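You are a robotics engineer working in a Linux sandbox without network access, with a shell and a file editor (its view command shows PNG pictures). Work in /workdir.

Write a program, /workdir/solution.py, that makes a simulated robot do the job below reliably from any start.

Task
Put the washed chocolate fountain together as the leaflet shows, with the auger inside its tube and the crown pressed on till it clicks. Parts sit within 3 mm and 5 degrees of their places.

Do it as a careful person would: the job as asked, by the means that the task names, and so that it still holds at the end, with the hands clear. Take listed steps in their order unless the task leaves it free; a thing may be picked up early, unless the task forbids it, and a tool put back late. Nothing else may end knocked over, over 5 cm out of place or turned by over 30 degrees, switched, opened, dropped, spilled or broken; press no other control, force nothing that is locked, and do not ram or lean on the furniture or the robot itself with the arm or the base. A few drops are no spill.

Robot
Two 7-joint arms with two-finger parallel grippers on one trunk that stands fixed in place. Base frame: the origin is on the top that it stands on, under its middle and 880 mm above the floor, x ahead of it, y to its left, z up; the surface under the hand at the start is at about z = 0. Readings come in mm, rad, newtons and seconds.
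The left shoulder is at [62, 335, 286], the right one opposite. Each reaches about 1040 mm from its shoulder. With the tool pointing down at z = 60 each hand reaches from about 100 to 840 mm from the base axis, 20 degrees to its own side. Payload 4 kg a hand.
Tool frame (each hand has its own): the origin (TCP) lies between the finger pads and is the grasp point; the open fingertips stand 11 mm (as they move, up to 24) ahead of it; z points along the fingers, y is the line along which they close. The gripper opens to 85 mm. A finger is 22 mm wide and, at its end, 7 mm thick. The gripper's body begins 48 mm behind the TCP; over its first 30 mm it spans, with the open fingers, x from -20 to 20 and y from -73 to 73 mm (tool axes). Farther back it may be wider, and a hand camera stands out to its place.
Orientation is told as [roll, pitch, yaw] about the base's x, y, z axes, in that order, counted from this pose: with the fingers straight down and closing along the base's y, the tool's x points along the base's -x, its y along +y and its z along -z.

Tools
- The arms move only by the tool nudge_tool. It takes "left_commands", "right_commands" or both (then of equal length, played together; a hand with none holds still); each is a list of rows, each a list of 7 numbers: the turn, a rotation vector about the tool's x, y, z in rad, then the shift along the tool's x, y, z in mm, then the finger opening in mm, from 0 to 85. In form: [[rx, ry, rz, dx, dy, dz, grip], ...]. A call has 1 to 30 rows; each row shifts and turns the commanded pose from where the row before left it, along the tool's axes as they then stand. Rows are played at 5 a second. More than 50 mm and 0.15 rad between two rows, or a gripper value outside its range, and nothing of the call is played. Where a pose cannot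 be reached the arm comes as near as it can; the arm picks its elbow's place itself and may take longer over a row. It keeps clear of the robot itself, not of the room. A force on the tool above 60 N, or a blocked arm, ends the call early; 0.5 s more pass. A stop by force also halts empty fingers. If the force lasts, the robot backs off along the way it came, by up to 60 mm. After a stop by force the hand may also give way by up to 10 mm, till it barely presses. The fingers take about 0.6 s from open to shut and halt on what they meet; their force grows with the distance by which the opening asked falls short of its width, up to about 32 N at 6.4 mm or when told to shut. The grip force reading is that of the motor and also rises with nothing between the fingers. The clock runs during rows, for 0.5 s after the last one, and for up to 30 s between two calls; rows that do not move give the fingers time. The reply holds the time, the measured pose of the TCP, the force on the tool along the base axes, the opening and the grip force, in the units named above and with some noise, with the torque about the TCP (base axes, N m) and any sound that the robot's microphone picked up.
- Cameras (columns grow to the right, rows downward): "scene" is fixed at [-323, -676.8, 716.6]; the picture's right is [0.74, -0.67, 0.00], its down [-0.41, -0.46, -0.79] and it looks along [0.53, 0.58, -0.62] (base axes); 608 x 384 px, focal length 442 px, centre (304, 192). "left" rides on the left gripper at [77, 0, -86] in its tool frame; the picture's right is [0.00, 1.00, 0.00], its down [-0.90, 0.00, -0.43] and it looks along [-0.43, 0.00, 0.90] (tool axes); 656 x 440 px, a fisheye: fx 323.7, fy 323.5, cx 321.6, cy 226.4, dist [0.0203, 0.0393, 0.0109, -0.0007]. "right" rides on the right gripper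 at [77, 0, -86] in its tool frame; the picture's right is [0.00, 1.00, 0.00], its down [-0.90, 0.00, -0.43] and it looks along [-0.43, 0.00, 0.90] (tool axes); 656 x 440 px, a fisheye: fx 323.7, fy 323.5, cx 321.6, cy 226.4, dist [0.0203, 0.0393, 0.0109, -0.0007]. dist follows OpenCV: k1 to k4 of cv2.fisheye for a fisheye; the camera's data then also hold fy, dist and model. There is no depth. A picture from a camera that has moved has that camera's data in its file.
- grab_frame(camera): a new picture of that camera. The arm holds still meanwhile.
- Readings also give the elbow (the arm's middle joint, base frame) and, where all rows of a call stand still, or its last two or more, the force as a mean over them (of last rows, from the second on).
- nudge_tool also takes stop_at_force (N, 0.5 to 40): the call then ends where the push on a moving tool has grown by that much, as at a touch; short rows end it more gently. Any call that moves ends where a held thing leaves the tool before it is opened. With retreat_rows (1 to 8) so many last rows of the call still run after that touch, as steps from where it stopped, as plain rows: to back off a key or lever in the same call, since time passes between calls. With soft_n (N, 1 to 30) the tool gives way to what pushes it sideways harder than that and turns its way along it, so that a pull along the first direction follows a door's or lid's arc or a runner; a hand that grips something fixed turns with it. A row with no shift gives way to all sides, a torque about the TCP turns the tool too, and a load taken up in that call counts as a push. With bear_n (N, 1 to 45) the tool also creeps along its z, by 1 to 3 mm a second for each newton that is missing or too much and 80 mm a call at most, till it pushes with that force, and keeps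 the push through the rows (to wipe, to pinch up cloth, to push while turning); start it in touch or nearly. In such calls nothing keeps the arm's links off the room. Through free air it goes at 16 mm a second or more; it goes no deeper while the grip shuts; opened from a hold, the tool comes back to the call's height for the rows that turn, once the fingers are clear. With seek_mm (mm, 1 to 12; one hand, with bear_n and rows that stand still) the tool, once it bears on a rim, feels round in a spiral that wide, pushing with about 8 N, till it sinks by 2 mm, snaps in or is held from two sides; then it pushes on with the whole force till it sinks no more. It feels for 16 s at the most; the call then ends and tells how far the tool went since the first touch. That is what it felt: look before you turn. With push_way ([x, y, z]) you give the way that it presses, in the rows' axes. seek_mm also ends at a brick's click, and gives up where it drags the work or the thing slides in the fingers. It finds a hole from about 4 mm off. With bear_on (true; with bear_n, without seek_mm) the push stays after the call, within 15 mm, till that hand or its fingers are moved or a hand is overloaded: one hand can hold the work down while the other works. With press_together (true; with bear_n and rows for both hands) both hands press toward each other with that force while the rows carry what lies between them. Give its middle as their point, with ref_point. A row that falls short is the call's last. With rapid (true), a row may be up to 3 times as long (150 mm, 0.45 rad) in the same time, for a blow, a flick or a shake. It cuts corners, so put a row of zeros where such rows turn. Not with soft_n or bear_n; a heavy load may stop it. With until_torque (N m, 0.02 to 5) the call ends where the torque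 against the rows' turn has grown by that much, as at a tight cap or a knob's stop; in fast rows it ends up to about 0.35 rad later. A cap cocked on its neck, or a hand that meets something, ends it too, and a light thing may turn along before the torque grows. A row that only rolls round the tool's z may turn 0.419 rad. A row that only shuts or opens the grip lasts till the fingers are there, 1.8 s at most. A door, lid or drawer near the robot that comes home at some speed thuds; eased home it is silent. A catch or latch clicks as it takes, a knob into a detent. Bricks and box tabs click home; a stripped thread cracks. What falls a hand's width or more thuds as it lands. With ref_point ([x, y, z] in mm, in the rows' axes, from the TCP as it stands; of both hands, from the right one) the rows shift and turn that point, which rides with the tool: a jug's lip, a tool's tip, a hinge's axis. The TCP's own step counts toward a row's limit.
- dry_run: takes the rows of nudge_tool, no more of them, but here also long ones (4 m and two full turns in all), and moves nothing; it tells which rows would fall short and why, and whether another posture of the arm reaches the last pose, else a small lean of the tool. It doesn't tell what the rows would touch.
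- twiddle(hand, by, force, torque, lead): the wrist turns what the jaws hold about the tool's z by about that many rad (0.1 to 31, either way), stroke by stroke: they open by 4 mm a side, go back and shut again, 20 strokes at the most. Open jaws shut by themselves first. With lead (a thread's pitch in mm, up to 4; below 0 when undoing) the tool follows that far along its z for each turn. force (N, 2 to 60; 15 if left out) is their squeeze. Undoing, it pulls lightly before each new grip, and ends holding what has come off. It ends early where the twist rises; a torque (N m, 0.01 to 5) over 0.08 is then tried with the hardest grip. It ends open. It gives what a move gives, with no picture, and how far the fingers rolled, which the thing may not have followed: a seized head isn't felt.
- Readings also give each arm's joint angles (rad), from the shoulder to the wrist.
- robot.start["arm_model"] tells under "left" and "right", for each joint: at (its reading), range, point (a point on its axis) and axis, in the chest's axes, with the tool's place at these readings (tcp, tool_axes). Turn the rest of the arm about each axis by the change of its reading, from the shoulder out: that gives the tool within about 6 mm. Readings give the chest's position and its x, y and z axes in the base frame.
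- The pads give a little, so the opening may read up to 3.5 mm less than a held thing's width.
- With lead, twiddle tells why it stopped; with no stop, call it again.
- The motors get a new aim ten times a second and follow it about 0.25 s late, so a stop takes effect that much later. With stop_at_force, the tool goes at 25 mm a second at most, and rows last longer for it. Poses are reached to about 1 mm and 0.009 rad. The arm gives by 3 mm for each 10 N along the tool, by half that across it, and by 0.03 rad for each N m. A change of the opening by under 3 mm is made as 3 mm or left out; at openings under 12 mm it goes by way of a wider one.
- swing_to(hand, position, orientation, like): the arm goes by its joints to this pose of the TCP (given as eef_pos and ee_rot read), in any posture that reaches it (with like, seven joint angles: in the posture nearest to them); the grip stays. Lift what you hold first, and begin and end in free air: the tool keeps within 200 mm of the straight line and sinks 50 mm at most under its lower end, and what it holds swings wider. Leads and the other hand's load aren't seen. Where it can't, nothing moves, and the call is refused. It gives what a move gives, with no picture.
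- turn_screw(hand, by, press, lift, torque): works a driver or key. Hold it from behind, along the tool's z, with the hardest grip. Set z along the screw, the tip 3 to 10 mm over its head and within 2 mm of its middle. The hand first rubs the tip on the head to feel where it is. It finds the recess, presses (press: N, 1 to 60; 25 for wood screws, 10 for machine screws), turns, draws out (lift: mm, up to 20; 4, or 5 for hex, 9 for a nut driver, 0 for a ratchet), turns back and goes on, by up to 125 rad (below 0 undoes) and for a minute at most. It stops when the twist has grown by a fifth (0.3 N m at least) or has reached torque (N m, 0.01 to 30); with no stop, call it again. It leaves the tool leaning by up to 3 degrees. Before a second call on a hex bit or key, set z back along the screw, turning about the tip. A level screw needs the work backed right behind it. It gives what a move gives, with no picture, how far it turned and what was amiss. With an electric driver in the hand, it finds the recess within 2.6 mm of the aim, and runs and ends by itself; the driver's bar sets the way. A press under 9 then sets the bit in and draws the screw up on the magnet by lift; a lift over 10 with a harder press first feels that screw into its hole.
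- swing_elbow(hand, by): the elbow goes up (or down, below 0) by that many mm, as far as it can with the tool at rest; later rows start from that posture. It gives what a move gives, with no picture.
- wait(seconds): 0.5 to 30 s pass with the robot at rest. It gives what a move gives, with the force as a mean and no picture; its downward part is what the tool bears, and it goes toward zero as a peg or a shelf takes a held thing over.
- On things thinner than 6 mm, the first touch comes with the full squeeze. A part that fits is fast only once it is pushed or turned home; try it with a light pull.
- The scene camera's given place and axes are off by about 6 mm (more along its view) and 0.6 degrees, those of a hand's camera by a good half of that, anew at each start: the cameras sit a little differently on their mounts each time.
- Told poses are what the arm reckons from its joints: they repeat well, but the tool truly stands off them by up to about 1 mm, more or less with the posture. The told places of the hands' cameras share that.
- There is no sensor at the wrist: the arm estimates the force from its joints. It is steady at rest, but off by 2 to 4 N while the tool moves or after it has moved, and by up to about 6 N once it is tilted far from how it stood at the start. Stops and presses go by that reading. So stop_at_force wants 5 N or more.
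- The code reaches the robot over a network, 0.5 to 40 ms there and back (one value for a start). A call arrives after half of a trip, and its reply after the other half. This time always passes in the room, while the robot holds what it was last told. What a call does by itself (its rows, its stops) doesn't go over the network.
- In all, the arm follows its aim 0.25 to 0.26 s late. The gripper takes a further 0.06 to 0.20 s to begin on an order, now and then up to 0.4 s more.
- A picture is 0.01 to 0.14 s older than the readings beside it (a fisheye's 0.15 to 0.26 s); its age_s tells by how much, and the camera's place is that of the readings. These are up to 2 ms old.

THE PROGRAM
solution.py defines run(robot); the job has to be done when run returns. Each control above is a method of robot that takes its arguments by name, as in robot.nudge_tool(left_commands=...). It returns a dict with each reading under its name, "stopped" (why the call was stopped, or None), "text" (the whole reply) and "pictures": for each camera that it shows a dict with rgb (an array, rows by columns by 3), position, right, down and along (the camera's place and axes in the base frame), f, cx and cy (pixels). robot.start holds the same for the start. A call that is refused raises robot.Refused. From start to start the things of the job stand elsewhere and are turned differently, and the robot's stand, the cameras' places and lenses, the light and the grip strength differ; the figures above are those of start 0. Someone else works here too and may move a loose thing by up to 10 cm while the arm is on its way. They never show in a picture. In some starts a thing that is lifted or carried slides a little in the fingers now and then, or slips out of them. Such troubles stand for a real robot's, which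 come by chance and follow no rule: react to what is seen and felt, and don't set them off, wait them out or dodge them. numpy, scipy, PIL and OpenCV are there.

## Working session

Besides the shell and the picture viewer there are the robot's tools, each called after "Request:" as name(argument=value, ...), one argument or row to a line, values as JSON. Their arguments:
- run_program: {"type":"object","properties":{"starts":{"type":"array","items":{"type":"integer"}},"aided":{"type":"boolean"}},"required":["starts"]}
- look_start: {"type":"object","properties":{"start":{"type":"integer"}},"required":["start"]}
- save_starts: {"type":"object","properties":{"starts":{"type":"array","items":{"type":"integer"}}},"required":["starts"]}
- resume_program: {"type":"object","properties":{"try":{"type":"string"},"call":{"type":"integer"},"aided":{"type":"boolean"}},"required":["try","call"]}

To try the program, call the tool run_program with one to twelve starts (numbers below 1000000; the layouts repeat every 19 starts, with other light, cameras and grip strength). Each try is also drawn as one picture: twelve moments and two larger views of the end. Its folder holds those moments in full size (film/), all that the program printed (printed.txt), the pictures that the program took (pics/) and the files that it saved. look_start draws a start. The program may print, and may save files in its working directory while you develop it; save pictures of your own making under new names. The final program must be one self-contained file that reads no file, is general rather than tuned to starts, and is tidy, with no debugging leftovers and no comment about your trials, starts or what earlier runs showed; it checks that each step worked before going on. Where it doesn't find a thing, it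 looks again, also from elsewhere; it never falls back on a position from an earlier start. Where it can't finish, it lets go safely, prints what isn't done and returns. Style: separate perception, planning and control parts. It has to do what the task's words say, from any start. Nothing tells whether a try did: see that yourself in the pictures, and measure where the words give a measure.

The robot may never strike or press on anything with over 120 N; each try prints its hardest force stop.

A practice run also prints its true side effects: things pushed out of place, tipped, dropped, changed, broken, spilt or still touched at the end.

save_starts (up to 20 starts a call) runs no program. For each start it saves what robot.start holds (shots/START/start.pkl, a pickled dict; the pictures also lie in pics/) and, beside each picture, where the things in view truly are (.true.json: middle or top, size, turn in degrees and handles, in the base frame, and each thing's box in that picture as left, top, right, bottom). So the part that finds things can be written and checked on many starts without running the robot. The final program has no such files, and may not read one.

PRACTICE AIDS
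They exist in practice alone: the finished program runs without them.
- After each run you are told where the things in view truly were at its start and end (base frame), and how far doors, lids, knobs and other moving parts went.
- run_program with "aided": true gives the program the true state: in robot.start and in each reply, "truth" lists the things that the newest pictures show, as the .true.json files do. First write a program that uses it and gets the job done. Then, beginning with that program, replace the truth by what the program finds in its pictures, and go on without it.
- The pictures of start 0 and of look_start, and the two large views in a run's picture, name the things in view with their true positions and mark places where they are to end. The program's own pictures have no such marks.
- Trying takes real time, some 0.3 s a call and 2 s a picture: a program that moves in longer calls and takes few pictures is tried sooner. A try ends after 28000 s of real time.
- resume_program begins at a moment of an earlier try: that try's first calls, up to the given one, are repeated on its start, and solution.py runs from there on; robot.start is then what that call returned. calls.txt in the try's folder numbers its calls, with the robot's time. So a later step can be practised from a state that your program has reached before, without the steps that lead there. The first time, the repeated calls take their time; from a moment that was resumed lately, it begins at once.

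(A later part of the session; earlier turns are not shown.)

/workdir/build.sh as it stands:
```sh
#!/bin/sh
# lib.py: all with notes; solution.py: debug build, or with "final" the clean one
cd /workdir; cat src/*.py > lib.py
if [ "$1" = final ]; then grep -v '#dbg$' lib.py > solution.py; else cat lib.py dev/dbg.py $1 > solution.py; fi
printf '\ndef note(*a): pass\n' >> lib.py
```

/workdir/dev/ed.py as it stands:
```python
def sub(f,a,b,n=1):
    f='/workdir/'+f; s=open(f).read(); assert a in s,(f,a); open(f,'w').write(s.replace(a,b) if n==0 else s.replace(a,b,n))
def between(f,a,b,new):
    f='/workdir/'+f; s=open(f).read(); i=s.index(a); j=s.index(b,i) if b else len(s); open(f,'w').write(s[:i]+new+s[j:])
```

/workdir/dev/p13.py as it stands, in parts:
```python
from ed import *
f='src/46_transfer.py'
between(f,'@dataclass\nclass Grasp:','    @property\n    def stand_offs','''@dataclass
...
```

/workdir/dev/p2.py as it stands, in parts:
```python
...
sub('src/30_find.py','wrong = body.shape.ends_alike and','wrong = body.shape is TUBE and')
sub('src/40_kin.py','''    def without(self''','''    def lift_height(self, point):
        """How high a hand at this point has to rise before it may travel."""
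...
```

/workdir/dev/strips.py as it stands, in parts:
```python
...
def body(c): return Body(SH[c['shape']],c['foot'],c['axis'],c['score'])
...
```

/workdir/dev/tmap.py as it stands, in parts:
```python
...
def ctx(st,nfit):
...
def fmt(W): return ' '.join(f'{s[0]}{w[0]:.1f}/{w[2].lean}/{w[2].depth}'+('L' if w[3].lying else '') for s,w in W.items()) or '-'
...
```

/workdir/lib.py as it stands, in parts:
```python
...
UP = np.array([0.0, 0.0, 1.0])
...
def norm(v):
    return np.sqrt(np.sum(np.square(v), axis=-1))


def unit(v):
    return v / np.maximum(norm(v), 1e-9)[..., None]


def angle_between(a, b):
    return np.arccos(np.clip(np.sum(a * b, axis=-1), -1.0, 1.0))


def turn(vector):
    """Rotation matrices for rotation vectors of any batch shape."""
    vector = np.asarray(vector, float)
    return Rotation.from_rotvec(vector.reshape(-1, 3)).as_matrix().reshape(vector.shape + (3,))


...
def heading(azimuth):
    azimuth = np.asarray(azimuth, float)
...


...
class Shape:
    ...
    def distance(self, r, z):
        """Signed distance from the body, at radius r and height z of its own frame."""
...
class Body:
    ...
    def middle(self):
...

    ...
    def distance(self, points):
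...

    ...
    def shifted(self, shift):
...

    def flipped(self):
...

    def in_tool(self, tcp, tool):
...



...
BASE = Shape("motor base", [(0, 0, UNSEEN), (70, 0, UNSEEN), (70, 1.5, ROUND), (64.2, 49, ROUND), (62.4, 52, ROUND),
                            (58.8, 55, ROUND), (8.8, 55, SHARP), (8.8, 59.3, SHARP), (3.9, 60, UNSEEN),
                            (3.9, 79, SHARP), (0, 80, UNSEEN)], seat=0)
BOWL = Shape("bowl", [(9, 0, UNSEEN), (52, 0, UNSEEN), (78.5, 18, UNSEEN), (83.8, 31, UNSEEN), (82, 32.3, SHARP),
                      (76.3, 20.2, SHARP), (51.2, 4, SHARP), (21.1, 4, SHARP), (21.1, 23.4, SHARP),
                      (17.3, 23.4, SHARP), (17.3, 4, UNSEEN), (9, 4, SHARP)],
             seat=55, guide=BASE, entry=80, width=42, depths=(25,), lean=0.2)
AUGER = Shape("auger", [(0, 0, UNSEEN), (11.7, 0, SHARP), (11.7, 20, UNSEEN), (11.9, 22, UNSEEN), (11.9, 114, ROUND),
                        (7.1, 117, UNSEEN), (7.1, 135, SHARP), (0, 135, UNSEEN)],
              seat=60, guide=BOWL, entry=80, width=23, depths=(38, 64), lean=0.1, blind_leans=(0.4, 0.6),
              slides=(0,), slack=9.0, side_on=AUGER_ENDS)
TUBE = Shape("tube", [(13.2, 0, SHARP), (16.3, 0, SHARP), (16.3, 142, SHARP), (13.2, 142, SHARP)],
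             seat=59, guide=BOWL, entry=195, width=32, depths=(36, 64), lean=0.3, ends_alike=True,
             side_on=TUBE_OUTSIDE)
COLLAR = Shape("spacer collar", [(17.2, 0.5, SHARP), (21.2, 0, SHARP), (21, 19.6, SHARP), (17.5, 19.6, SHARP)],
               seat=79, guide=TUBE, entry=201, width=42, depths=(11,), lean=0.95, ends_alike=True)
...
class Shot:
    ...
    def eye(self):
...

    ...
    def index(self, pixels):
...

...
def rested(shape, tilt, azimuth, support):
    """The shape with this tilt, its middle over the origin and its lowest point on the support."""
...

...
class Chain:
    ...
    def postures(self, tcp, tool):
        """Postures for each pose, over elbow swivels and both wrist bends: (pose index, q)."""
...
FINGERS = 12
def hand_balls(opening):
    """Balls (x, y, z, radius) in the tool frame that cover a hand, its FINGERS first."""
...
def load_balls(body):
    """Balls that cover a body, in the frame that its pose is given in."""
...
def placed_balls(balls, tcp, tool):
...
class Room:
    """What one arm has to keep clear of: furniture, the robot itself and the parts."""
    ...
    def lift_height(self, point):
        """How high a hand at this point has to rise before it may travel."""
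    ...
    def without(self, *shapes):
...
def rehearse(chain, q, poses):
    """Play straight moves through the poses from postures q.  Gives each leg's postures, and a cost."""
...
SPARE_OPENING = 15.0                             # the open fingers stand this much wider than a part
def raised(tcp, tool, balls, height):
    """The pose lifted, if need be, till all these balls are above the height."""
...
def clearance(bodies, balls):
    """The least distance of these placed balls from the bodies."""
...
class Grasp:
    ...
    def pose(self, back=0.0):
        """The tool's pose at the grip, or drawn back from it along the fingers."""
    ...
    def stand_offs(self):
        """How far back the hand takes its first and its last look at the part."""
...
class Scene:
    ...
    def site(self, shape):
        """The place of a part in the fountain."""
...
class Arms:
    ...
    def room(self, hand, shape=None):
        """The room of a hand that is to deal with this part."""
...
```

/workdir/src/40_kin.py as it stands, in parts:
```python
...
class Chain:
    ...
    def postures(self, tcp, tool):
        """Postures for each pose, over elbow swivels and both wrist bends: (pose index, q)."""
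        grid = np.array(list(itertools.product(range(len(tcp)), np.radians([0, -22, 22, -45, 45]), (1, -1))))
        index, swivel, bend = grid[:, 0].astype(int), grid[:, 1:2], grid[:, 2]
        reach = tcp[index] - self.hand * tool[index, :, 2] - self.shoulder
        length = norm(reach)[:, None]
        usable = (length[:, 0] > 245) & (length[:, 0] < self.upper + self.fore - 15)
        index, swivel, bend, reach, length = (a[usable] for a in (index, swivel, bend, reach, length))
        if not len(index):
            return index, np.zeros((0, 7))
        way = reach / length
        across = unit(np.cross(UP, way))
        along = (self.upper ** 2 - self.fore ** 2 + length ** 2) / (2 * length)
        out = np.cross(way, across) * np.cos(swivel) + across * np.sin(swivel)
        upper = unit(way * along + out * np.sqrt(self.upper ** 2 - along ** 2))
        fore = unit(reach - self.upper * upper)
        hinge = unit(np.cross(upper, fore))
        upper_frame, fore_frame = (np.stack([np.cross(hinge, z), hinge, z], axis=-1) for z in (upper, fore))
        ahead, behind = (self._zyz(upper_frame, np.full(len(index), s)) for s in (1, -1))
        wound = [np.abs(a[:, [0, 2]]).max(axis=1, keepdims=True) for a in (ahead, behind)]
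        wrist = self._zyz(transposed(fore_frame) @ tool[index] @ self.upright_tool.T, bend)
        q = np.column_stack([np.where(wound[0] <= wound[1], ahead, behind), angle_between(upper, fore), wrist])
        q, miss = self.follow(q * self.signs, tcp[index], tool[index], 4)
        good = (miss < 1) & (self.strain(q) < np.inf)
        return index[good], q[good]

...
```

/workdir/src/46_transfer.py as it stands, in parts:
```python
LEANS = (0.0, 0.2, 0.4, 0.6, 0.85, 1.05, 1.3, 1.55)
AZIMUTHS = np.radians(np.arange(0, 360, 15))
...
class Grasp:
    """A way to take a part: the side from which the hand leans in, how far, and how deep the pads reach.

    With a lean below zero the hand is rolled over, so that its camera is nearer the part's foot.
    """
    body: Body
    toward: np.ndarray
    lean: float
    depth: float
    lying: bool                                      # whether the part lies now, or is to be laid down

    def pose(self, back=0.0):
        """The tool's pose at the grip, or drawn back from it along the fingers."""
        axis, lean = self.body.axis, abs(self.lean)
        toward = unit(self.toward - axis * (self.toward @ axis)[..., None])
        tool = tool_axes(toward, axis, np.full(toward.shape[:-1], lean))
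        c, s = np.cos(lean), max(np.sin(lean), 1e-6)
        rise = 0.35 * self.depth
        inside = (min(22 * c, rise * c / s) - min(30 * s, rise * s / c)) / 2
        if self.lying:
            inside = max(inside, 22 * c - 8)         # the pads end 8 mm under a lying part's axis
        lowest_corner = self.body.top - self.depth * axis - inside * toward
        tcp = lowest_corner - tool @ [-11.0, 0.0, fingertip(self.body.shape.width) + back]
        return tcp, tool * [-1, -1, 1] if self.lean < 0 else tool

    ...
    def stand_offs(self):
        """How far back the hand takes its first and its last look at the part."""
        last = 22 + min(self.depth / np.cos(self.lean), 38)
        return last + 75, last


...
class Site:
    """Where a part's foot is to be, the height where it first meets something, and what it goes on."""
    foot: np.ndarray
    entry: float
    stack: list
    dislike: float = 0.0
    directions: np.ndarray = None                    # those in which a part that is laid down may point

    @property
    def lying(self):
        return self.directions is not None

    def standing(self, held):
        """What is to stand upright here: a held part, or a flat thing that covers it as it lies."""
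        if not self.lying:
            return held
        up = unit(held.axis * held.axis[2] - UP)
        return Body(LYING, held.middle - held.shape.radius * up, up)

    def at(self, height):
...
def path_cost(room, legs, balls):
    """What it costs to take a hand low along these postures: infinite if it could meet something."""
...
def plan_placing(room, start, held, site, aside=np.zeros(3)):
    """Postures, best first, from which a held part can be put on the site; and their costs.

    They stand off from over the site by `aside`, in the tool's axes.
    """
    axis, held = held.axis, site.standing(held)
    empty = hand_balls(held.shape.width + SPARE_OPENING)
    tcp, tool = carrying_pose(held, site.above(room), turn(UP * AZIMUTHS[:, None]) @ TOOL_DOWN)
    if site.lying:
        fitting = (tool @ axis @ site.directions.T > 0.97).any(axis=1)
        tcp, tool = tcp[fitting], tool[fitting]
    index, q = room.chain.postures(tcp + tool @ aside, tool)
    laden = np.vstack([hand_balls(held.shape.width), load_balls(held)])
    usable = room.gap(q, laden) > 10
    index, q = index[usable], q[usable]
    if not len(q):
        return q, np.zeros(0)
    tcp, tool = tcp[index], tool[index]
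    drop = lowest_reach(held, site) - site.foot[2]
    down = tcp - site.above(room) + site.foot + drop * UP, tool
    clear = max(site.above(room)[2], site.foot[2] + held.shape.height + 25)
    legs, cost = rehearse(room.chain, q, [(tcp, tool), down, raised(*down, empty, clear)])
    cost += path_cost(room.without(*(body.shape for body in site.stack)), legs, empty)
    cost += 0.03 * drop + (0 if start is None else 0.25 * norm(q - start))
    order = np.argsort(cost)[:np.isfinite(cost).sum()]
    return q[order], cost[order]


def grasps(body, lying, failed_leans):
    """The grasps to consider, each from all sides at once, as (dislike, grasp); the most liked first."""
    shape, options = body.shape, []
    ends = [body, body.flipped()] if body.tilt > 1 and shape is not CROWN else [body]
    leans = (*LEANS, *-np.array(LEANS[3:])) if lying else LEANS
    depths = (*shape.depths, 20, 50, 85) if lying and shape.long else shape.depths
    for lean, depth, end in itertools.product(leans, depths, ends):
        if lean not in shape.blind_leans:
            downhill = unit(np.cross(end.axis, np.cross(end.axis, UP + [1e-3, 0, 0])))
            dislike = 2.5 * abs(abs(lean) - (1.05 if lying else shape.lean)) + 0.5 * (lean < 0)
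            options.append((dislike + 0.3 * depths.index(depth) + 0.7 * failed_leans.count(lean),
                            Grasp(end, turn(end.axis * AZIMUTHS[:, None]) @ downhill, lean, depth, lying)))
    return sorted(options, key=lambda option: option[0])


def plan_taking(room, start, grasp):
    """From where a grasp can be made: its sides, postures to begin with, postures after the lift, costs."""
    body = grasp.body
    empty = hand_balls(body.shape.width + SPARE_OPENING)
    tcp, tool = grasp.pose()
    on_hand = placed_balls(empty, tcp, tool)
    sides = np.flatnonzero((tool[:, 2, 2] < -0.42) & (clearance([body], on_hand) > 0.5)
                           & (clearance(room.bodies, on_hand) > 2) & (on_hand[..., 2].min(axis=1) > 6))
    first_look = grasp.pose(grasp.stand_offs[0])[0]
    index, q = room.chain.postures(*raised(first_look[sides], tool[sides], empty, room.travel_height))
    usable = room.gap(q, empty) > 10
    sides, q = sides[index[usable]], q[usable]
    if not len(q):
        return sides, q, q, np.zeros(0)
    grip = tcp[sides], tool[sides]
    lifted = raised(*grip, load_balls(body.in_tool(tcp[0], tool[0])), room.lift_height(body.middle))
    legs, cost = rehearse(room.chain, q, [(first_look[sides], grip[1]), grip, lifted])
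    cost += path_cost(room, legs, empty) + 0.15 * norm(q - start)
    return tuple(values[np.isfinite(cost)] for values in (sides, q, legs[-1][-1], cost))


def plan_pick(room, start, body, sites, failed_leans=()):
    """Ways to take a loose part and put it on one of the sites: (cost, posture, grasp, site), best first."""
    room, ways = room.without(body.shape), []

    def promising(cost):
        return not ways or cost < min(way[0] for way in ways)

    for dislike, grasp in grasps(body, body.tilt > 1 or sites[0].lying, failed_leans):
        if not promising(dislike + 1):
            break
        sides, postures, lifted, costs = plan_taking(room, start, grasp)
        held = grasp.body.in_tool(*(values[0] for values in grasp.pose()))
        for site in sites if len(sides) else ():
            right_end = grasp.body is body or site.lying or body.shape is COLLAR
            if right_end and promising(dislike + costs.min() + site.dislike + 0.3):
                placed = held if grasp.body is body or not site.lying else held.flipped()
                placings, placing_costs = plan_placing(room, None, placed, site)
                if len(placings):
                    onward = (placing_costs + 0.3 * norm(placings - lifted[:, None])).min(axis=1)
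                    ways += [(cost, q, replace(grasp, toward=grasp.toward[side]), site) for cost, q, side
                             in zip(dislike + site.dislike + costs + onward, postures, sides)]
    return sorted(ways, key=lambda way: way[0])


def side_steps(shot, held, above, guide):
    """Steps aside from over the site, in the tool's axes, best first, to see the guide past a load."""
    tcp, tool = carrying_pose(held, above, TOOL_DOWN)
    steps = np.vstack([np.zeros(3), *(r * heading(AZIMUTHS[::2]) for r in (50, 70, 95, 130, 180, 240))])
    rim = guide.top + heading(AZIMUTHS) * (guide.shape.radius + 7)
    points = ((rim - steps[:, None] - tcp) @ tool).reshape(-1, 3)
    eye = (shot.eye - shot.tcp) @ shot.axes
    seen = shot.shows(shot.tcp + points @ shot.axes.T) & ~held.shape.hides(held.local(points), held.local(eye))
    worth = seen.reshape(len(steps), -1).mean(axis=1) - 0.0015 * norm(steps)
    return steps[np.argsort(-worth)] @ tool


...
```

```bash
cd /workdir && cat > dev/p14.py <<'E'
from ed import *
f='src/46_transfer.py'
sub('src/40_kin.py','''        grid = np.array(list(itertools.product(range(len(tcp)), np.radians([0, -22, 22, -45, 45]), (1, -1))))
''','''        grid = itertools.product(range(len(tcp)), np.radians([0, -22, 22, -45, 45]), (1, -1))
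        grid = np.array(list(grid)).reshape(-1, 3)
''')
sub(f,'''or is to be laid down

''','''or is to be laid down
    from_foot: bool = False                          # whether lean and depth count from the other end

''')
sub(f,'''        axis, lean = self.body.axis, abs(self.lean)
''','''        end = self.body.flipped() if self.from_foot else self.body
        axis, lean = end.axis, abs(self.lean)
''')
sub(f,"lowest_corner = self.body.top - ","lowest_corner = end.top - ")
between(f,'def grasps(','def plan_taking','''def grasps(body, lying, failed_leans):
    """The grasps to consider, each from all sides at once, as (dislike, grasp); the most liked first."""
    shape, options = body.shape, []
    ends = [(body, False)]
    if body.tilt > 1:
        ends.append((body.flipped(), False) if shape is COLLAR else (body, True))
    leans = (*LEANS, *-np.array(LEANS[3:])) if lying else LEANS
    depths = (*shape.depths, 20, 50, 85) if lying and shape.long else shape.depths
    sides = turn(body.axis * AZIMUTHS[:, None]) @ unit(np.cross(body.axis, np.cross(body.axis, UP + [1e-3, 0, 0])))
    for lean, depth, (end, from_foot) in itertools.product(leans, depths, ends):
        dislike = 2.5 * abs(abs(lean) - (1.05 if lying else shape.lean)) + 0.5 * (lean < 0)
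        dislike += 0.3 * depths.index(depth) + 0.7 * failed_leans.count(lean)
        if lean not in shape.blind_leans:
            options.append((dislike, Grasp(end, sides, lean, depth, lying, from_foot)))
    return sorted(options, key=lambda option: option[0])


''')
between(f,'            right_end =','                if len(placings):','''            if (site.lying or not grasp.from_foot) and promising(dislike + costs.min() + site.dislike + 0.3):
                placings, placing_costs = plan_placing(room, None, held, site)
''')
E
python3 dev/p14.py && ./build.sh; export OMP_NUM_THREADS=1; time python3 dev/tmap.py
```

```text
200,-180: 0: l3.6/1.55/36 r4.4/1.55/36 | 45: l3.1/-1.05/64 r3.5/-1.05/64 | 90: l2.7/-1.05/64 r3.4/-1.05/64 | 135: l3.0/1.3/64 r2.9/-1.05/36 | 180: l2.1/1.05/36 r4.7/1.55/36 | 225: l4.2/1.55/36 | 270: l4.8/1.55/50 | 315: l3.4/1.55/36 r5.7/-0.85/20 16s
200,-260: 0: l3.0/1.05/36 r4.7/1.55/36 | 45: l1.8/1.05/36 r1.9/1.05/36 | 90: l1.6/1.05/36 r1.8/1.05/36 | 135: l1.8/1.05/36 r2.9/1.05/64 | 180: l2.9/1.3/36 | 225: - | 270: r3.1/-1.05/36 | 315: l4.4/1.3/64 r2.5/1.05/36 11s
200,-400: 0: l3.6/1.55/36 r4.2/1.3/64 | 45: l1.9/1.05/36 r2.5/1.05/36 | 90: l1.5/1.05/36 r2.9/1.05/20 | 135: l6.2/1.55/64 | 180: - | 225: r2.4/1.05/36 | 270: r1.6/1.05/36 | 315: r1.8/1.05/36 9s
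290,-180: 0: l5.6/1.05/20 | 45: l4.3/1.3/64 r4.6/1.3/64 | 90: l3.6/1.3/36 r4.0/1.3/36 | 135: l2.0/1.05/64 r2.8/1.05/64 | 180: l1.5/1.05/36 r3.8/1.55/36 | 225: l3.7/1.3/85 r5.7/1.55/64 | 270: l3.9/1.3/64 r4.0/-0.85/36 | 315: l6.7/1.3/50 14s
290,-260: 0: l4.2/1.05/36 | 45: l2.9/1.05/36 r3.0/1.05/36 | 90: l2.3/-1.05/36 r2.4/-1.05/36 | 135: l1.5/1.05/36 r2.1/1.05/36 | 180: l1.6/1.05/36 r5.9/1.55/64 | 225: l3.7/1.55/36 | 270: l4.8/1.55/36 r2.9/1.05/36 | 315: r3.7/1.05/36 13s
290,-400: 0: - | 45: l3.1/1.05/36 r3.1/1.05/36 | 90: l1.8/1.05/36 r2.2/1.05/36 | 135: l1.7/1.05/36 | 180: l3.4/1.55/36 r6.3/1.55/64 | 225: r2.1/1.05/36 | 270: r1.7/1.05/36 | 315: r3.4/1.3/64 11s
real	0m40.669s
user	1m13.348s
sys	0m0.160s
```

```bash
cd /workdir && cat > dev/p15.py <<'E'
from ed import *
f='src/46_transfer.py'
between(f,'    dislike: float = 0.0\n','    def standing(self','''    dislike: float = 0.0
    lying: bool = False

''')
sub(f,'''    if site.lying:
        fitting = (tool @ axis @ site.directions.T > 0.97).any(axis=1)
        tcp, tool = tcp[fitting], tool[fitting]
''','')
sub(f,'''    order = np.argsort(cost)[:np.isfinite''','''    if site.lying:                                   # it is best stood up again by an arm that its top points to
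        far_shoulder = np.abs(room.chain.shoulder) * [1, -np.sign(site.foot[1]), 0]
        cost += 1.2 * angle_between(tool @ axis, unit(far_shoulder - site.foot))
    order = np.argsort(cost)[:np.isfinite''')
E
python3 dev/p15.py && ./build.sh; cat > dev/tdrop.py <<'E'
from tmap import *
def one(seed):
    r=np.random.default_rng(seed); st=[1,2,3,5,6,8,9,10,13,14,15,17,18][seed%13]; sh=(AUGER,TUBE)[seed%2]
    B,O,best=ctx(st,1+seed%2); B.pop(sh,None); t=time.time()
    while 1:
        b=rested(sh,np.pi/2,r.uniform(0,6.28),0).shifted(B[BASE].foot+heading(r.uniform(2.4,7))*r.uniform(80,150))
        ax=b.at(np.linspace(0,sh.height,20)[:,None])
        if min(o.distance(ax).min() for o in B.values())>sh.radius and norm(ax[:,:2]).min()>100 and ax[:,0].max()<480: break
    gap=B[BASE].distance(ax).min()-sh.radius
    p=O[BOWL]; sites=[Site(p,12.,[]),Site(p+[30,-40,0],12.,[],0.3),Site(p+[-30,-40,0],12.,[],0.6),Site(p+[0,-20,0],12.,[],3.,True)]
    W=best(b,sites,155 if sh is AUGER and B[TUBE].tilt<1 else 90)
    return f'{seed} st{st} {sh.name[:3]} {b.middle[:2].round()} az{np.degrees(np.arctan2(b.axis[1],b.axis[0])):.0f} base{B[BASE].foot[:2].round()} gap{gap:.0f}: {fmt(W)} {time.time()-t:.0f}s'
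if __name__=='__main__':
  with Pool(2) as p: print('\n'.join(p.map(one,list(map(int,sys.argv[1:])) or range(40),1)))
E
export OMP_NUM_THREADS=1; time python3 dev/tdrop.py
```

```text
0 st1 aug [374. -17.] az-142 base[272.  42.] gap28: - 0s
1 st2 tub [254. -57.] az-19 base[338.  13.] gap7: l6.7/1.55/36L r7.9/-1.05/36L 3s
2 st3 aug [235. -30.] az94 base[346.  51.] gap34: l5.9/1.3/64L r9.5/1.3/64L 3s
3 st5 tub [ 328. -191.] az155 base[278. -69.] gap7: l7.2/1.3/85 1s
4 st6 aug [275. -78.] az-21 base[269.  70.] gap55: l8.3/1.55/85L r9.9/1.55/85L 1s
5 st8 tub [406.  88.] az-70 base[292. 107.] gap15: l3.7/1.05/36 r5.0/1.05/64 1s
6 st9 aug [360.  87.] az135 base[262.  11.] gap41: - 0s
7 st10 tub [169. -50.] az81 base[282.  34.] gap17: l5.9/1.3/36L r8.2/1.55/64L 3s
8 st13 aug [257. 125.] az118 base[176.  62.] gap19: - 0s
9 st14 tub [244. -90.] az-47 base[346. -23.] gap34: l5.1/1.3/20 r5.9/1.05/36L 2s
10 st15 aug [377.  23.] az-112 base[267.  24.] gap20: - 0s
11 st17 tub [190.  23.] az25 base[335.   2.] gap9: l6.0/1.3/64 r5.4/1.55/64 3s
12 st18 aug [341.  82.] az90 base[258.  40.] gap1: l9.2/-0.6/50 1s
13 st1 tub [409.  49.] az-49 base[272.  42.] gap22: l6.0/1.05/85 1s
14 st2 aug [260. -90.] az-61 base[338.  13.] gap36: l7.5/1.55/50 r8.8/1.55/50 1s
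15 st3 tub [449.  37.] az-111 base[346.  51.] gap15: r12.3/1.3/20L 1s
16 st5 aug [150. -83.] az-71 base[278. -69.] gap44: l9.3/-1.55/38L 1s
17 st6 tub [150.  70.] az-56 base[269.  70.] gap12: r6.5/1.3/36L 2s
18 st8 aug [330.   0.] az-128 base[292. 107.] gap14: l1.9/1.05/38 r3.5/1.3/38 1s
19 st9 tub [364.  53.] az-30 base[262.  11.] gap1: - 1s
20 st10 aug [337. -65.] az-107 base[282.  34.] gap0: l3.5/1.05/64 1s
21 st13 tub [259. -62.] az32 base[176.  62.] gap62: l4.8/1.3/36L r4.2/1.05/36 3s
22 st14 aug [ 316. -169.] az-125 base[346. -23.] gap9: l2.5/1.3/38 r6.8/1.55/20 1s
23 st15 tub [356. -84.] az41 base[267.  24.] gap53: l6.3/1.3/36L r9.8/1.3/85L 2s
24 st17 aug [ 283. -106.] az119 base[335.   2.] gap16: - 0s
25 st18 tub [188. 104.] az58 base[258.  40.] gap7: r4.9/1.3/20 1s
26 st1 aug [389.  25.] az-104 base[272.  42.] gap36: - 1s
27 st2 tub [297. -70.] az-21 base[338.  13.] gap6: l8.4/1.3/20L r9.4/1.05/20L 1s
28 st3 aug [248. -45.] az-77 base[346.  51.] gap35: l3.1/1.3/64 r4.2/1.55/38 2s
29 st5 tub [ 280. -185.] az18 base[278. -69.] gap25: l6.1/1.55/36L 2s
30 st6 aug [404.  31.] az-147 base[269.  70.] gap28: - 1s
31 st8 tub [185.  83.] az-106 base[292. 107.] gap10: l1.9/1.05/36 r3.3/1.3/36 1s
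32 st9 aug [295. -90.] az58 base[262.  11.] gap0: l5.9/1.55/38L r10.3/1.55/38L 2s
33 st10 tub [ 325. -103.] az160 base[282.  34.] gap29: l4.6/1.3/85 r6.9/1.55/64 2s
34 st13 aug [164. -73.] az-126 base[176.  62.] gap3: l3.5/1.3/64 r9.8/-1.55/64L 2s
35 st14 tub [ 317. -165.] az122 base[346. -23.] gap19: l4.4/1.3/85 r9.7/-0.85/20L 2s
36 st15 aug [155.   5.] az101 base[267.  24.] gap32: l9.0/1.05/20L r5.4/1.3/20 1s
37 st17 tub [207.  21.] az88 base[335.   2.] gap42: l4.4/1.3/20 r2.3/1.05/36 2s
38 st18 aug [333. -37.] az-95 base[258.  40.] gap0: - 1s
39 st1 tub [287. -46.] az-179 base[272.  42.] gap2: - 1s
real	0m28.382s
user	0m55.567s
sys	0m0.239s
```

```bash
cd /workdir && cat > dev/t7.py <<'E'
from tmap import *
for sh in (AUGER,TUBE):
  b=rested(sh,np.pi/2,0.,0).shifted([300,0,0]); e=hand_balls(sh.width+SPARE_OPENING)
  for d,g in grasps(b,True,()):
    if g.from_foot or g.depth not in (20,64) or abs(g.lean)<0.6: continue
    tcp,tool=g.pose(); pb=placed_balls(e,tcp[0],tool[0]); z=pb[:,2]-pb[:,3]
    print(sh.name,g.lean,g.depth,'tcp',tcp[0],'fingers',z[:FINGERS].min().round(1),'rest',z[FINGERS:].min().round(1),'self',clearance([b],pb).round(1))
E
python3 dev/t7.py
```

```text
auger 1.05 64 tcp [324.89   0.    30.03] fingers 6.7 rest 51.8 self 6.6
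auger 1.05 20 tcp [368.89   0.    30.03] fingers 6.7 rest 51.8 self 9.0
auger -1.05 64 tcp [324.89   0.    30.03] fingers 6.7 rest 64.3 self 6.6
auger 0.85 64 tcp [327.48   0.    29.05] fingers 6.7 rest 26.9 self 6.6
auger 1.3 64 tcp [320.47   0.    29.79] fingers 6.2 rest 69.7 self 6.6
auger 0.85 20 tcp [371.48   0.    29.05] fingers 6.7 rest 26.9 self 9.3
auger -1.05 20 tcp [368.89   0.    30.03] fingers 6.7 rest 64.3 self 9.0
auger 1.3 20 tcp [364.47   0.    29.79] fingers 6.2 rest 69.7 self 8.5
auger -0.85 64 tcp [327.48   0.    29.05] fingers 6.7 rest 56.6 self 6.6
auger -1.3 64 tcp [320.47   0.    29.79] fingers 6.2 rest 69.7 self 6.6
auger 1.55 64 tcp [314.99   0.    27.94] fingers 5.3 rest 69.9 self 6.7
auger -0.85 20 tcp [371.48   0.    29.05] fingers 6.7 rest 56.6 self 9.3
auger -1.3 20 tcp [364.47   0.    29.79] fingers 6.2 rest 69.7 self 8.5
auger 1.55 20 tcp [358.99   0.    27.94] fingers 5.3 rest 69.9 self 7.6
auger -0.6 64 tcp [329.36   0.    26.42] fingers 6.4 rest 43.2 self 6.6
auger -1.55 64 tcp [314.99   0.    27.94] fingers 5.3 rest 69.9 self 6.7
auger -0.6 20 tcp [373.36   0.    26.42] fingers 6.4 rest 43.2 self 9.4
auger -1.55 20 tcp [358.99   0.    27.94] fingers 5.3 rest 69.9 self 7.6
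tube 1.05 64 tcp [328.06   0.    33.84] fingers 11.6 rest 55.6 self 6.7
tube 1.05 20 tcp [372.06   0.    33.84] fingers 11.6 rest 55.6 self 6.7
tube -1.05 64 tcp [328.06   0.    33.84] fingers 11.6 rest 68.2 self 6.7
tube 0.85 64 tcp [330.54   0.    32.94] fingers 11.6 rest 30.8 self 6.7
tube 1.3 64 tcp [323.79   0.    33.54] fingers 11.2 rest 73.4 self 6.7
tube 0.85 20 tcp [374.54   0.    32.94] fingers 11.6 rest 30.8 self 6.7
tube -1.05 20 tcp [372.06   0.    33.84] fingers 11.6 rest 68.2 self 6.7
tube 1.3 20 tcp [367.79   0.    33.54] fingers 11.2 rest 73.4 self 6.7
tube -0.85 64 tcp [330.54   0.    32.94] fingers 11.6 rest 60.5 self 6.7
tube -1.3 64 tcp [323.79   0.    33.54] fingers 11.2 rest 73.4 self 6.7
tube 0.6 64 tcp [332.31   0.    30.44] fingers 11.2 rest -2.5 self 6.7
tube 1.55 64 tcp [318.48   0.    31.66] fingers 10.4 rest 73.7 self 6.7
tube -0.85 20 tcp [374.54   0.    32.94] fingers 11.6 rest 60.5 self 6.7
tube 0.6 20 tcp [376.31   0.    30.44] fingers 11.2 rest -2.5 self 6.7
tube -1.3 20 tcp [367.79   0.    33.54] fingers 11.2 rest 73.4 self 6.7
tube 1.55 20 tcp [362.48   0.    31.66] fingers 10.4 rest 73.7 self 6.7
tube -0.6 64 tcp [332.31   0.    30.44] fingers 11.2 rest 47.2 self 6.7
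tube -1.55 64 tcp [318.48   0.    31.66] fingers 10.4 rest 73.7 self 6.7
tube -0.6 20 tcp [376.31   0.    30.44] fingers 11.2 rest 47.2 self 6.7
tube -1.55 20 tcp [362.48   0.    31.66] fingers 10.4 rest 73.7 self 6.7
```

```bash
cd /workdir && cat > dev/t8.py <<'E'
from tdrop import *
import lib
def diag(seed):
    cnt=Counter()
    def taking(room,start,grasp):
        body = grasp.body
        empty = hand_balls(body.shape.width + SPARE_OPENING)
        tcp, tool = grasp.pose()
        on_hand = placed_balls(empty, tcp, tool)
        a=(tool[:, 2, 2] < -0.42) & (clearance([body], on_hand) > 0.5)& (on_hand[..., 2].min(axis=1) > 6)
        k='L' if room.chain.shoulder[1]>0 else 'R'
        cnt[k+'0pose']+=a.any(); a&=(clearance(room.bodies, on_hand) > 2); cnt[k+'1clear']+=a.any()
        sides=np.flatnonzero(a)
        first_look = grasp.pose(grasp.stand_offs[0])[0]
        index, q = room.chain.postures(*raised(first_look[sides], tool[sides], empty, room.travel_height))
        cnt[k+'2ik']+=len(q)>0
        cnt[k+'3gap']+=(room.gap(q, empty) > 10).any()
        r=orig(room,start,grasp); cnt[k+'4taken']+=len(r[0])>0
        return r
    orig=lib.plan_taking; lib.plan_taking=taking
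    print(one(seed),' '.join(f'{k}={v}' for k,v in sorted(cnt.items()))); lib.plan_taking=orig
for s in sys.argv[1:]: diag(int(s))
E
python3 dev/t8.py 0 6 8 10 24 26 30 19 38 39
```

```text
0 st1 aug [374. -17.] az-142 base[272.  42.] gap28: - 1s L0pose=90 L1clear=36 L2ik=36 L3gap=0 L4taken=0 R0pose=90 R1clear=36 R2ik=12 R3gap=0 R4taken=0
6 st9 aug [360.  87.] az135 base[262.  11.] gap41: - 1s L0pose=90 L1clear=36 L2ik=8 L3gap=0 L4taken=0 R0pose=90 R1clear=36 R2ik=33 R3gap=0 R4taken=0
8 st13 aug [257. 125.] az118 base[176.  62.] gap19: - 1s L0pose=90 L1clear=13 L2ik=0 L3gap=0 L4taken=0 R0pose=90 R1clear=13 R2ik=4 R3gap=0 R4taken=0
10 st15 aug [377.  23.] az-112 base[267.  24.] gap20: - 1s L0pose=90 L1clear=30 L2ik=29 L3gap=0 L4taken=0 R0pose=90 R1clear=30 R2ik=8 R3gap=0 R4taken=0
24 st17 aug [ 283. -106.] az119 base[335.   2.] gap16: - 1s L0pose=90 L1clear=39 L2ik=14 L3gap=0 L4taken=0 R0pose=90 R1clear=39 R2ik=39 R3gap=0 R4taken=0
26 st1 aug [389.  25.] az-104 base[272.  42.] gap36: - 1s L0pose=90 L1clear=30 L2ik=22 L3gap=0 L4taken=0 R0pose=90 R1clear=30 R2ik=14 R3gap=8 R4taken=0
30 st6 aug [404.  31.] az-147 base[269.  70.] gap28: - 1s L0pose=90 L1clear=47 L2ik=43 L3gap=0 L4taken=0 R0pose=90 R1clear=47 R2ik=21 R3gap=0 R4taken=0
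19 st9 tub [364.  53.] az-30 base[262.  11.] gap1: - 1s L0pose=100 L1clear=46 L2ik=23 L3gap=0 L4taken=0 R0pose=100 R1clear=46 R2ik=46 R3gap=2 R4taken=0
38 st18 aug [333. -37.] az-95 base[258.  40.] gap0: - 1s L0pose=90 L1clear=39 L2ik=18 L3gap=0 L4taken=0 R0pose=90 R1clear=39 R2ik=39 R3gap=15 R4taken=0
39 st1 tub [287. -46.] az-179 base[272.  42.] gap2: - 1s L0pose=100 L1clear=22 L2ik=16 L3gap=4 L4taken=0 R0pose=100 R1clear=22 R2ik=16 R3gap=0 R4taken=0
```

```bash
cd /workdir && cat > dev/p16.py <<'E'
from ed import *
f='src/46_transfer.py'
sub(f,'''count from the other end

''','''count from the other end
    run_up: float = 75.0                             # between the hand's first and last look at the part

''')
sub(f,"return last + 75, last","return last + self.run_up, last")
between(f,'def plan_taking(','def side_steps(','''def way_out(body, others):
    """The shift that frees a part, just lifted, from whatever hangs over it."""
    shifts = np.vstack([np.zeros(3), *(r * heading(AZIMUTHS) for r in (12, 24, 40))]) + 12 * UP
    path = np.concatenate([shifts[:, None] / 2, shifts[:, None] + np.arange(0, 120, 8)[:, None] * UP], axis=1)
    gaps = clearance(others, placed_balls(load_balls(body), path, np.eye(3)))
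    return shifts[np.argmax(np.minimum(gaps, 5).mean(axis=1) + np.minimum(gaps.min(axis=1), 4) - 0.06 * norm(shifts))]


def plan_taking(room, start, grasp):
    """From where a grasp can be made: its sides, postures to begin with, postures after the lift, costs."""
    body = grasp.body
    empty = hand_balls(body.shape.width + SPARE_OPENING)
    tcp, tool = grasp.pose()
    on_hand = placed_balls(empty, tcp, tool)
    sides = np.flatnonzero((tool[:, 2, 2] < -0.42) & (clearance([body], on_hand) > 0.5)
                           & (clearance(room.bodies, on_hand) > 2) & (on_hand[..., 2].min(axis=1) > 6))
    first_look = grasp.pose(grasp.stand_offs[0])[0]
    index, q = room.chain.postures(*raised(first_look[sides], tool[sides], empty, room.travel_height))
    usable = room.gap(q, empty) > 10
    sides, q = sides[index[usable]], q[usable]
    if not len(q):
        return sides, q, q, np.zeros(0)
    grip = tcp[sides], tool[sides]
    freed = grip[0] + way_out(body, room.bodies), grip[1]
    lifted = raised(*freed, load_balls(body.in_tool(tcp[0], tool[0])), room.lift_height(body.middle))
    legs, cost = rehearse(room.chain, q, [(first_look[sides], grip[1]), grip, freed, lifted])
    cost += path_cost(room, legs, empty) + 0.15 * norm(q - start)
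    return tuple(values[np.isfinite(cost)] for values in (sides, q, legs[-1][-1], cost))


def plan_pick(room, start, body, sites, failed_leans=()):
    """Ways to take a loose part and put it on one of the sites: (cost, posture, grasp, site), best first."""
    room, ways = room.without(body.shape), []

    def promising(cost):
        return not ways or cost < min(way[0] for way in ways)

    for dislike, grasp in grasps(body, body.tilt > 1 or sites[0].lying, failed_leans):
        if not promising(dislike + 1):
            break
        sides, postures, lifted, costs = plan_taking(room, start, grasp)
        if not len(sides):                           # under the shelf the hand has to keep low
            dislike, grasp = dislike + 2, replace(grasp, run_up=25.0)
            sides, postures, lifted, costs = plan_taking(replace(room, floor=Room.ABOVE_FLAT + 10), start, grasp)
        held = grasp.body.in_tool(*(values[0] for values in grasp.pose()))
        for site in sites if len(sides) else ():
            if (site.lying or not grasp.from_foot) and promising(dislike + costs.min() + site.dislike + 0.3):
                placings, placing_costs = plan_placing(room, None, held, site)
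                if len(placings):
                    onward = (placing_costs + 0.3 * norm(placings - lifted[:, None])).min(axis=1)
                    ways += [(cost, q, replace(grasp, toward=grasp.toward[side]), site) for cost, q, side
                             in zip(dislike + site.dislike + costs + onward, postures, sides)]
    return sorted(ways, key=lambda way: way[0])


''')
E
python3 dev/p16.py && ./build.sh; export OMP_NUM_THREADS=1; time python3 dev/tdrop.py
```

```text
0 st1 aug [374. -17.] az-142 base[272.  42.] gap28: r14.2/1.05/64L 2s
1 st2 tub [254. -57.] az-19 base[338.  13.] gap7: l6.7/1.55/36L r7.9/-1.05/36L 4s
2 st3 aug [235. -30.] az94 base[346.  51.] gap34: l5.9/1.3/64L r9.5/1.3/64L 5s
3 st5 tub [ 328. -191.] az155 base[278. -69.] gap7: l7.2/1.3/85 3s
4 st6 aug [275. -78.] az-21 base[269.  70.] gap55: l6.4/1.3/38 r7.2/1.55/38 5s
5 st8 tub [406.  88.] az-70 base[292. 107.] gap15: l3.8/1.05/36 r4.9/1.05/64 3s
6 st9 aug [360.  87.] az135 base[262.  11.] gap41: l11.6/1.05/38L r15.8/1.55/20L 2s
7 st10 tub [169. -50.] az81 base[282.  34.] gap17: l5.9/1.3/36L r8.2/1.55/64L 4s
8 st13 aug [257. 125.] az118 base[176.  62.] gap19: - 1s
9 st14 tub [244. -90.] az-47 base[346. -23.] gap34: l5.1/1.3/20 r5.9/1.05/36L 4s
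10 st15 aug [377.  23.] az-112 base[267.  24.] gap20: r13.5/-1.3/38L 2s
11 st17 tub [190.  23.] az25 base[335.   2.] gap9: l6.0/1.3/64 r5.4/1.55/64 4s
12 st18 aug [341.  82.] az90 base[258.  40.] gap1: l6.9/1.3/38 r7.1/1.3/38 2s
13 st1 tub [409.  49.] az-49 base[272.  42.] gap22: l6.0/1.05/85 r8.1/1.3/64 3s
14 st2 aug [260. -90.] az-61 base[338.  13.] gap36: l4.9/1.3/38 r5.8/1.3/38 3s
15 st3 tub [449.  37.] az-111 base[346.  51.] gap15: r12.3/1.3/20L 2s
16 st5 aug [150. -83.] az-71 base[278. -69.] gap44: l6.6/1.05/20 2s
17 st6 tub [150.  70.] az-56 base[269.  70.] gap12: r6.5/1.3/36L 3s
18 st8 aug [330.   0.] az-128 base[292. 107.] gap14: l2.0/1.05/38 r3.7/1.3/38 1s
19 st9 tub [364.  53.] az-30 base[262.  11.] gap1: l7.2/1.3/36 r8.4/-1.05/36 3s
20 st10 aug [337. -65.] az-107 base[282.  34.] gap0: l4.9/1.05/38 r6.6/1.3/38 3s
21 st13 tub [259. -62.] az32 base[176.  62.] gap62: l4.8/1.3/36L r4.2/1.05/36 5s
22 st14 aug [ 316. -169.] az-125 base[346. -23.] gap9: l2.5/1.3/38 r6.8/1.55/20 2s
23 st15 tub [356. -84.] az41 base[267.  24.] gap53: l6.3/1.3/36L r6.8/1.05/36 4s
24 st17 aug [ 283. -106.] az119 base[335.   2.] gap16: l8.4/1.55/38L r12.0/1.3/38L 3s
25 st18 tub [188. 104.] az58 base[258.  40.] gap7: l7.6/1.3/20 r4.9/1.3/20 2s
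26 st1 aug [389.  25.] az-104 base[272.  42.] gap36: l6.7/1.05/20 r7.5/1.05/20 2s
27 st2 tub [297. -70.] az-21 base[338.  13.] gap6: l8.1/1.3/20L r9.3/-1.05/20L 2s
28 st3 aug [248. -45.] az-77 base[346.  51.] gap35: l3.1/1.3/64 r4.2/1.55/38 4s
29 st5 tub [ 280. -185.] az18 base[278. -69.] gap25: l6.1/1.55/36L 3s
30 st6 aug [404.  31.] az-147 base[269.  70.] gap28: r12.3/1.55/64L 2s
31 st8 tub [185.  83.] az-106 base[292. 107.] gap10: l1.9/1.05/36 r3.3/1.3/36 1s
32 st9 aug [295. -90.] az58 base[262.  11.] gap0: l7.2/1.3/50L r12.5/1.55/20L 3s
33 st10 tub [ 325. -103.] az160 base[282.  34.] gap29: l4.6/1.3/85 r6.9/1.55/64 3s
34 st13 aug [164. -73.] az-126 base[176.  62.] gap3: l3.5/1.3/64 r9.8/1.55/64 3s
35 st14 tub [ 317. -165.] az122 base[346. -23.] gap19: l4.4/1.3/85 r9.7/-0.85/20L 5s
36 st15 aug [155.   5.] az101 base[267.  24.] gap32: l9.0/1.05/20L r5.4/1.3/20 1s
37 st17 tub [207.  21.] az88 base[335.   2.] gap42: l4.4/1.3/20 r2.3/1.05/36 3s
38 st18 aug [333. -37.] az-95 base[258.  40.] gap0: l5.1/1.05/38 r5.7/1.3/38 3s
39 st1 tub [287. -46.] az-179 base[272.  42.] gap2: l5.9/-0.85/20 2s
real	0m57.355s
user	1m52.526s
sys	0m0.285s
```

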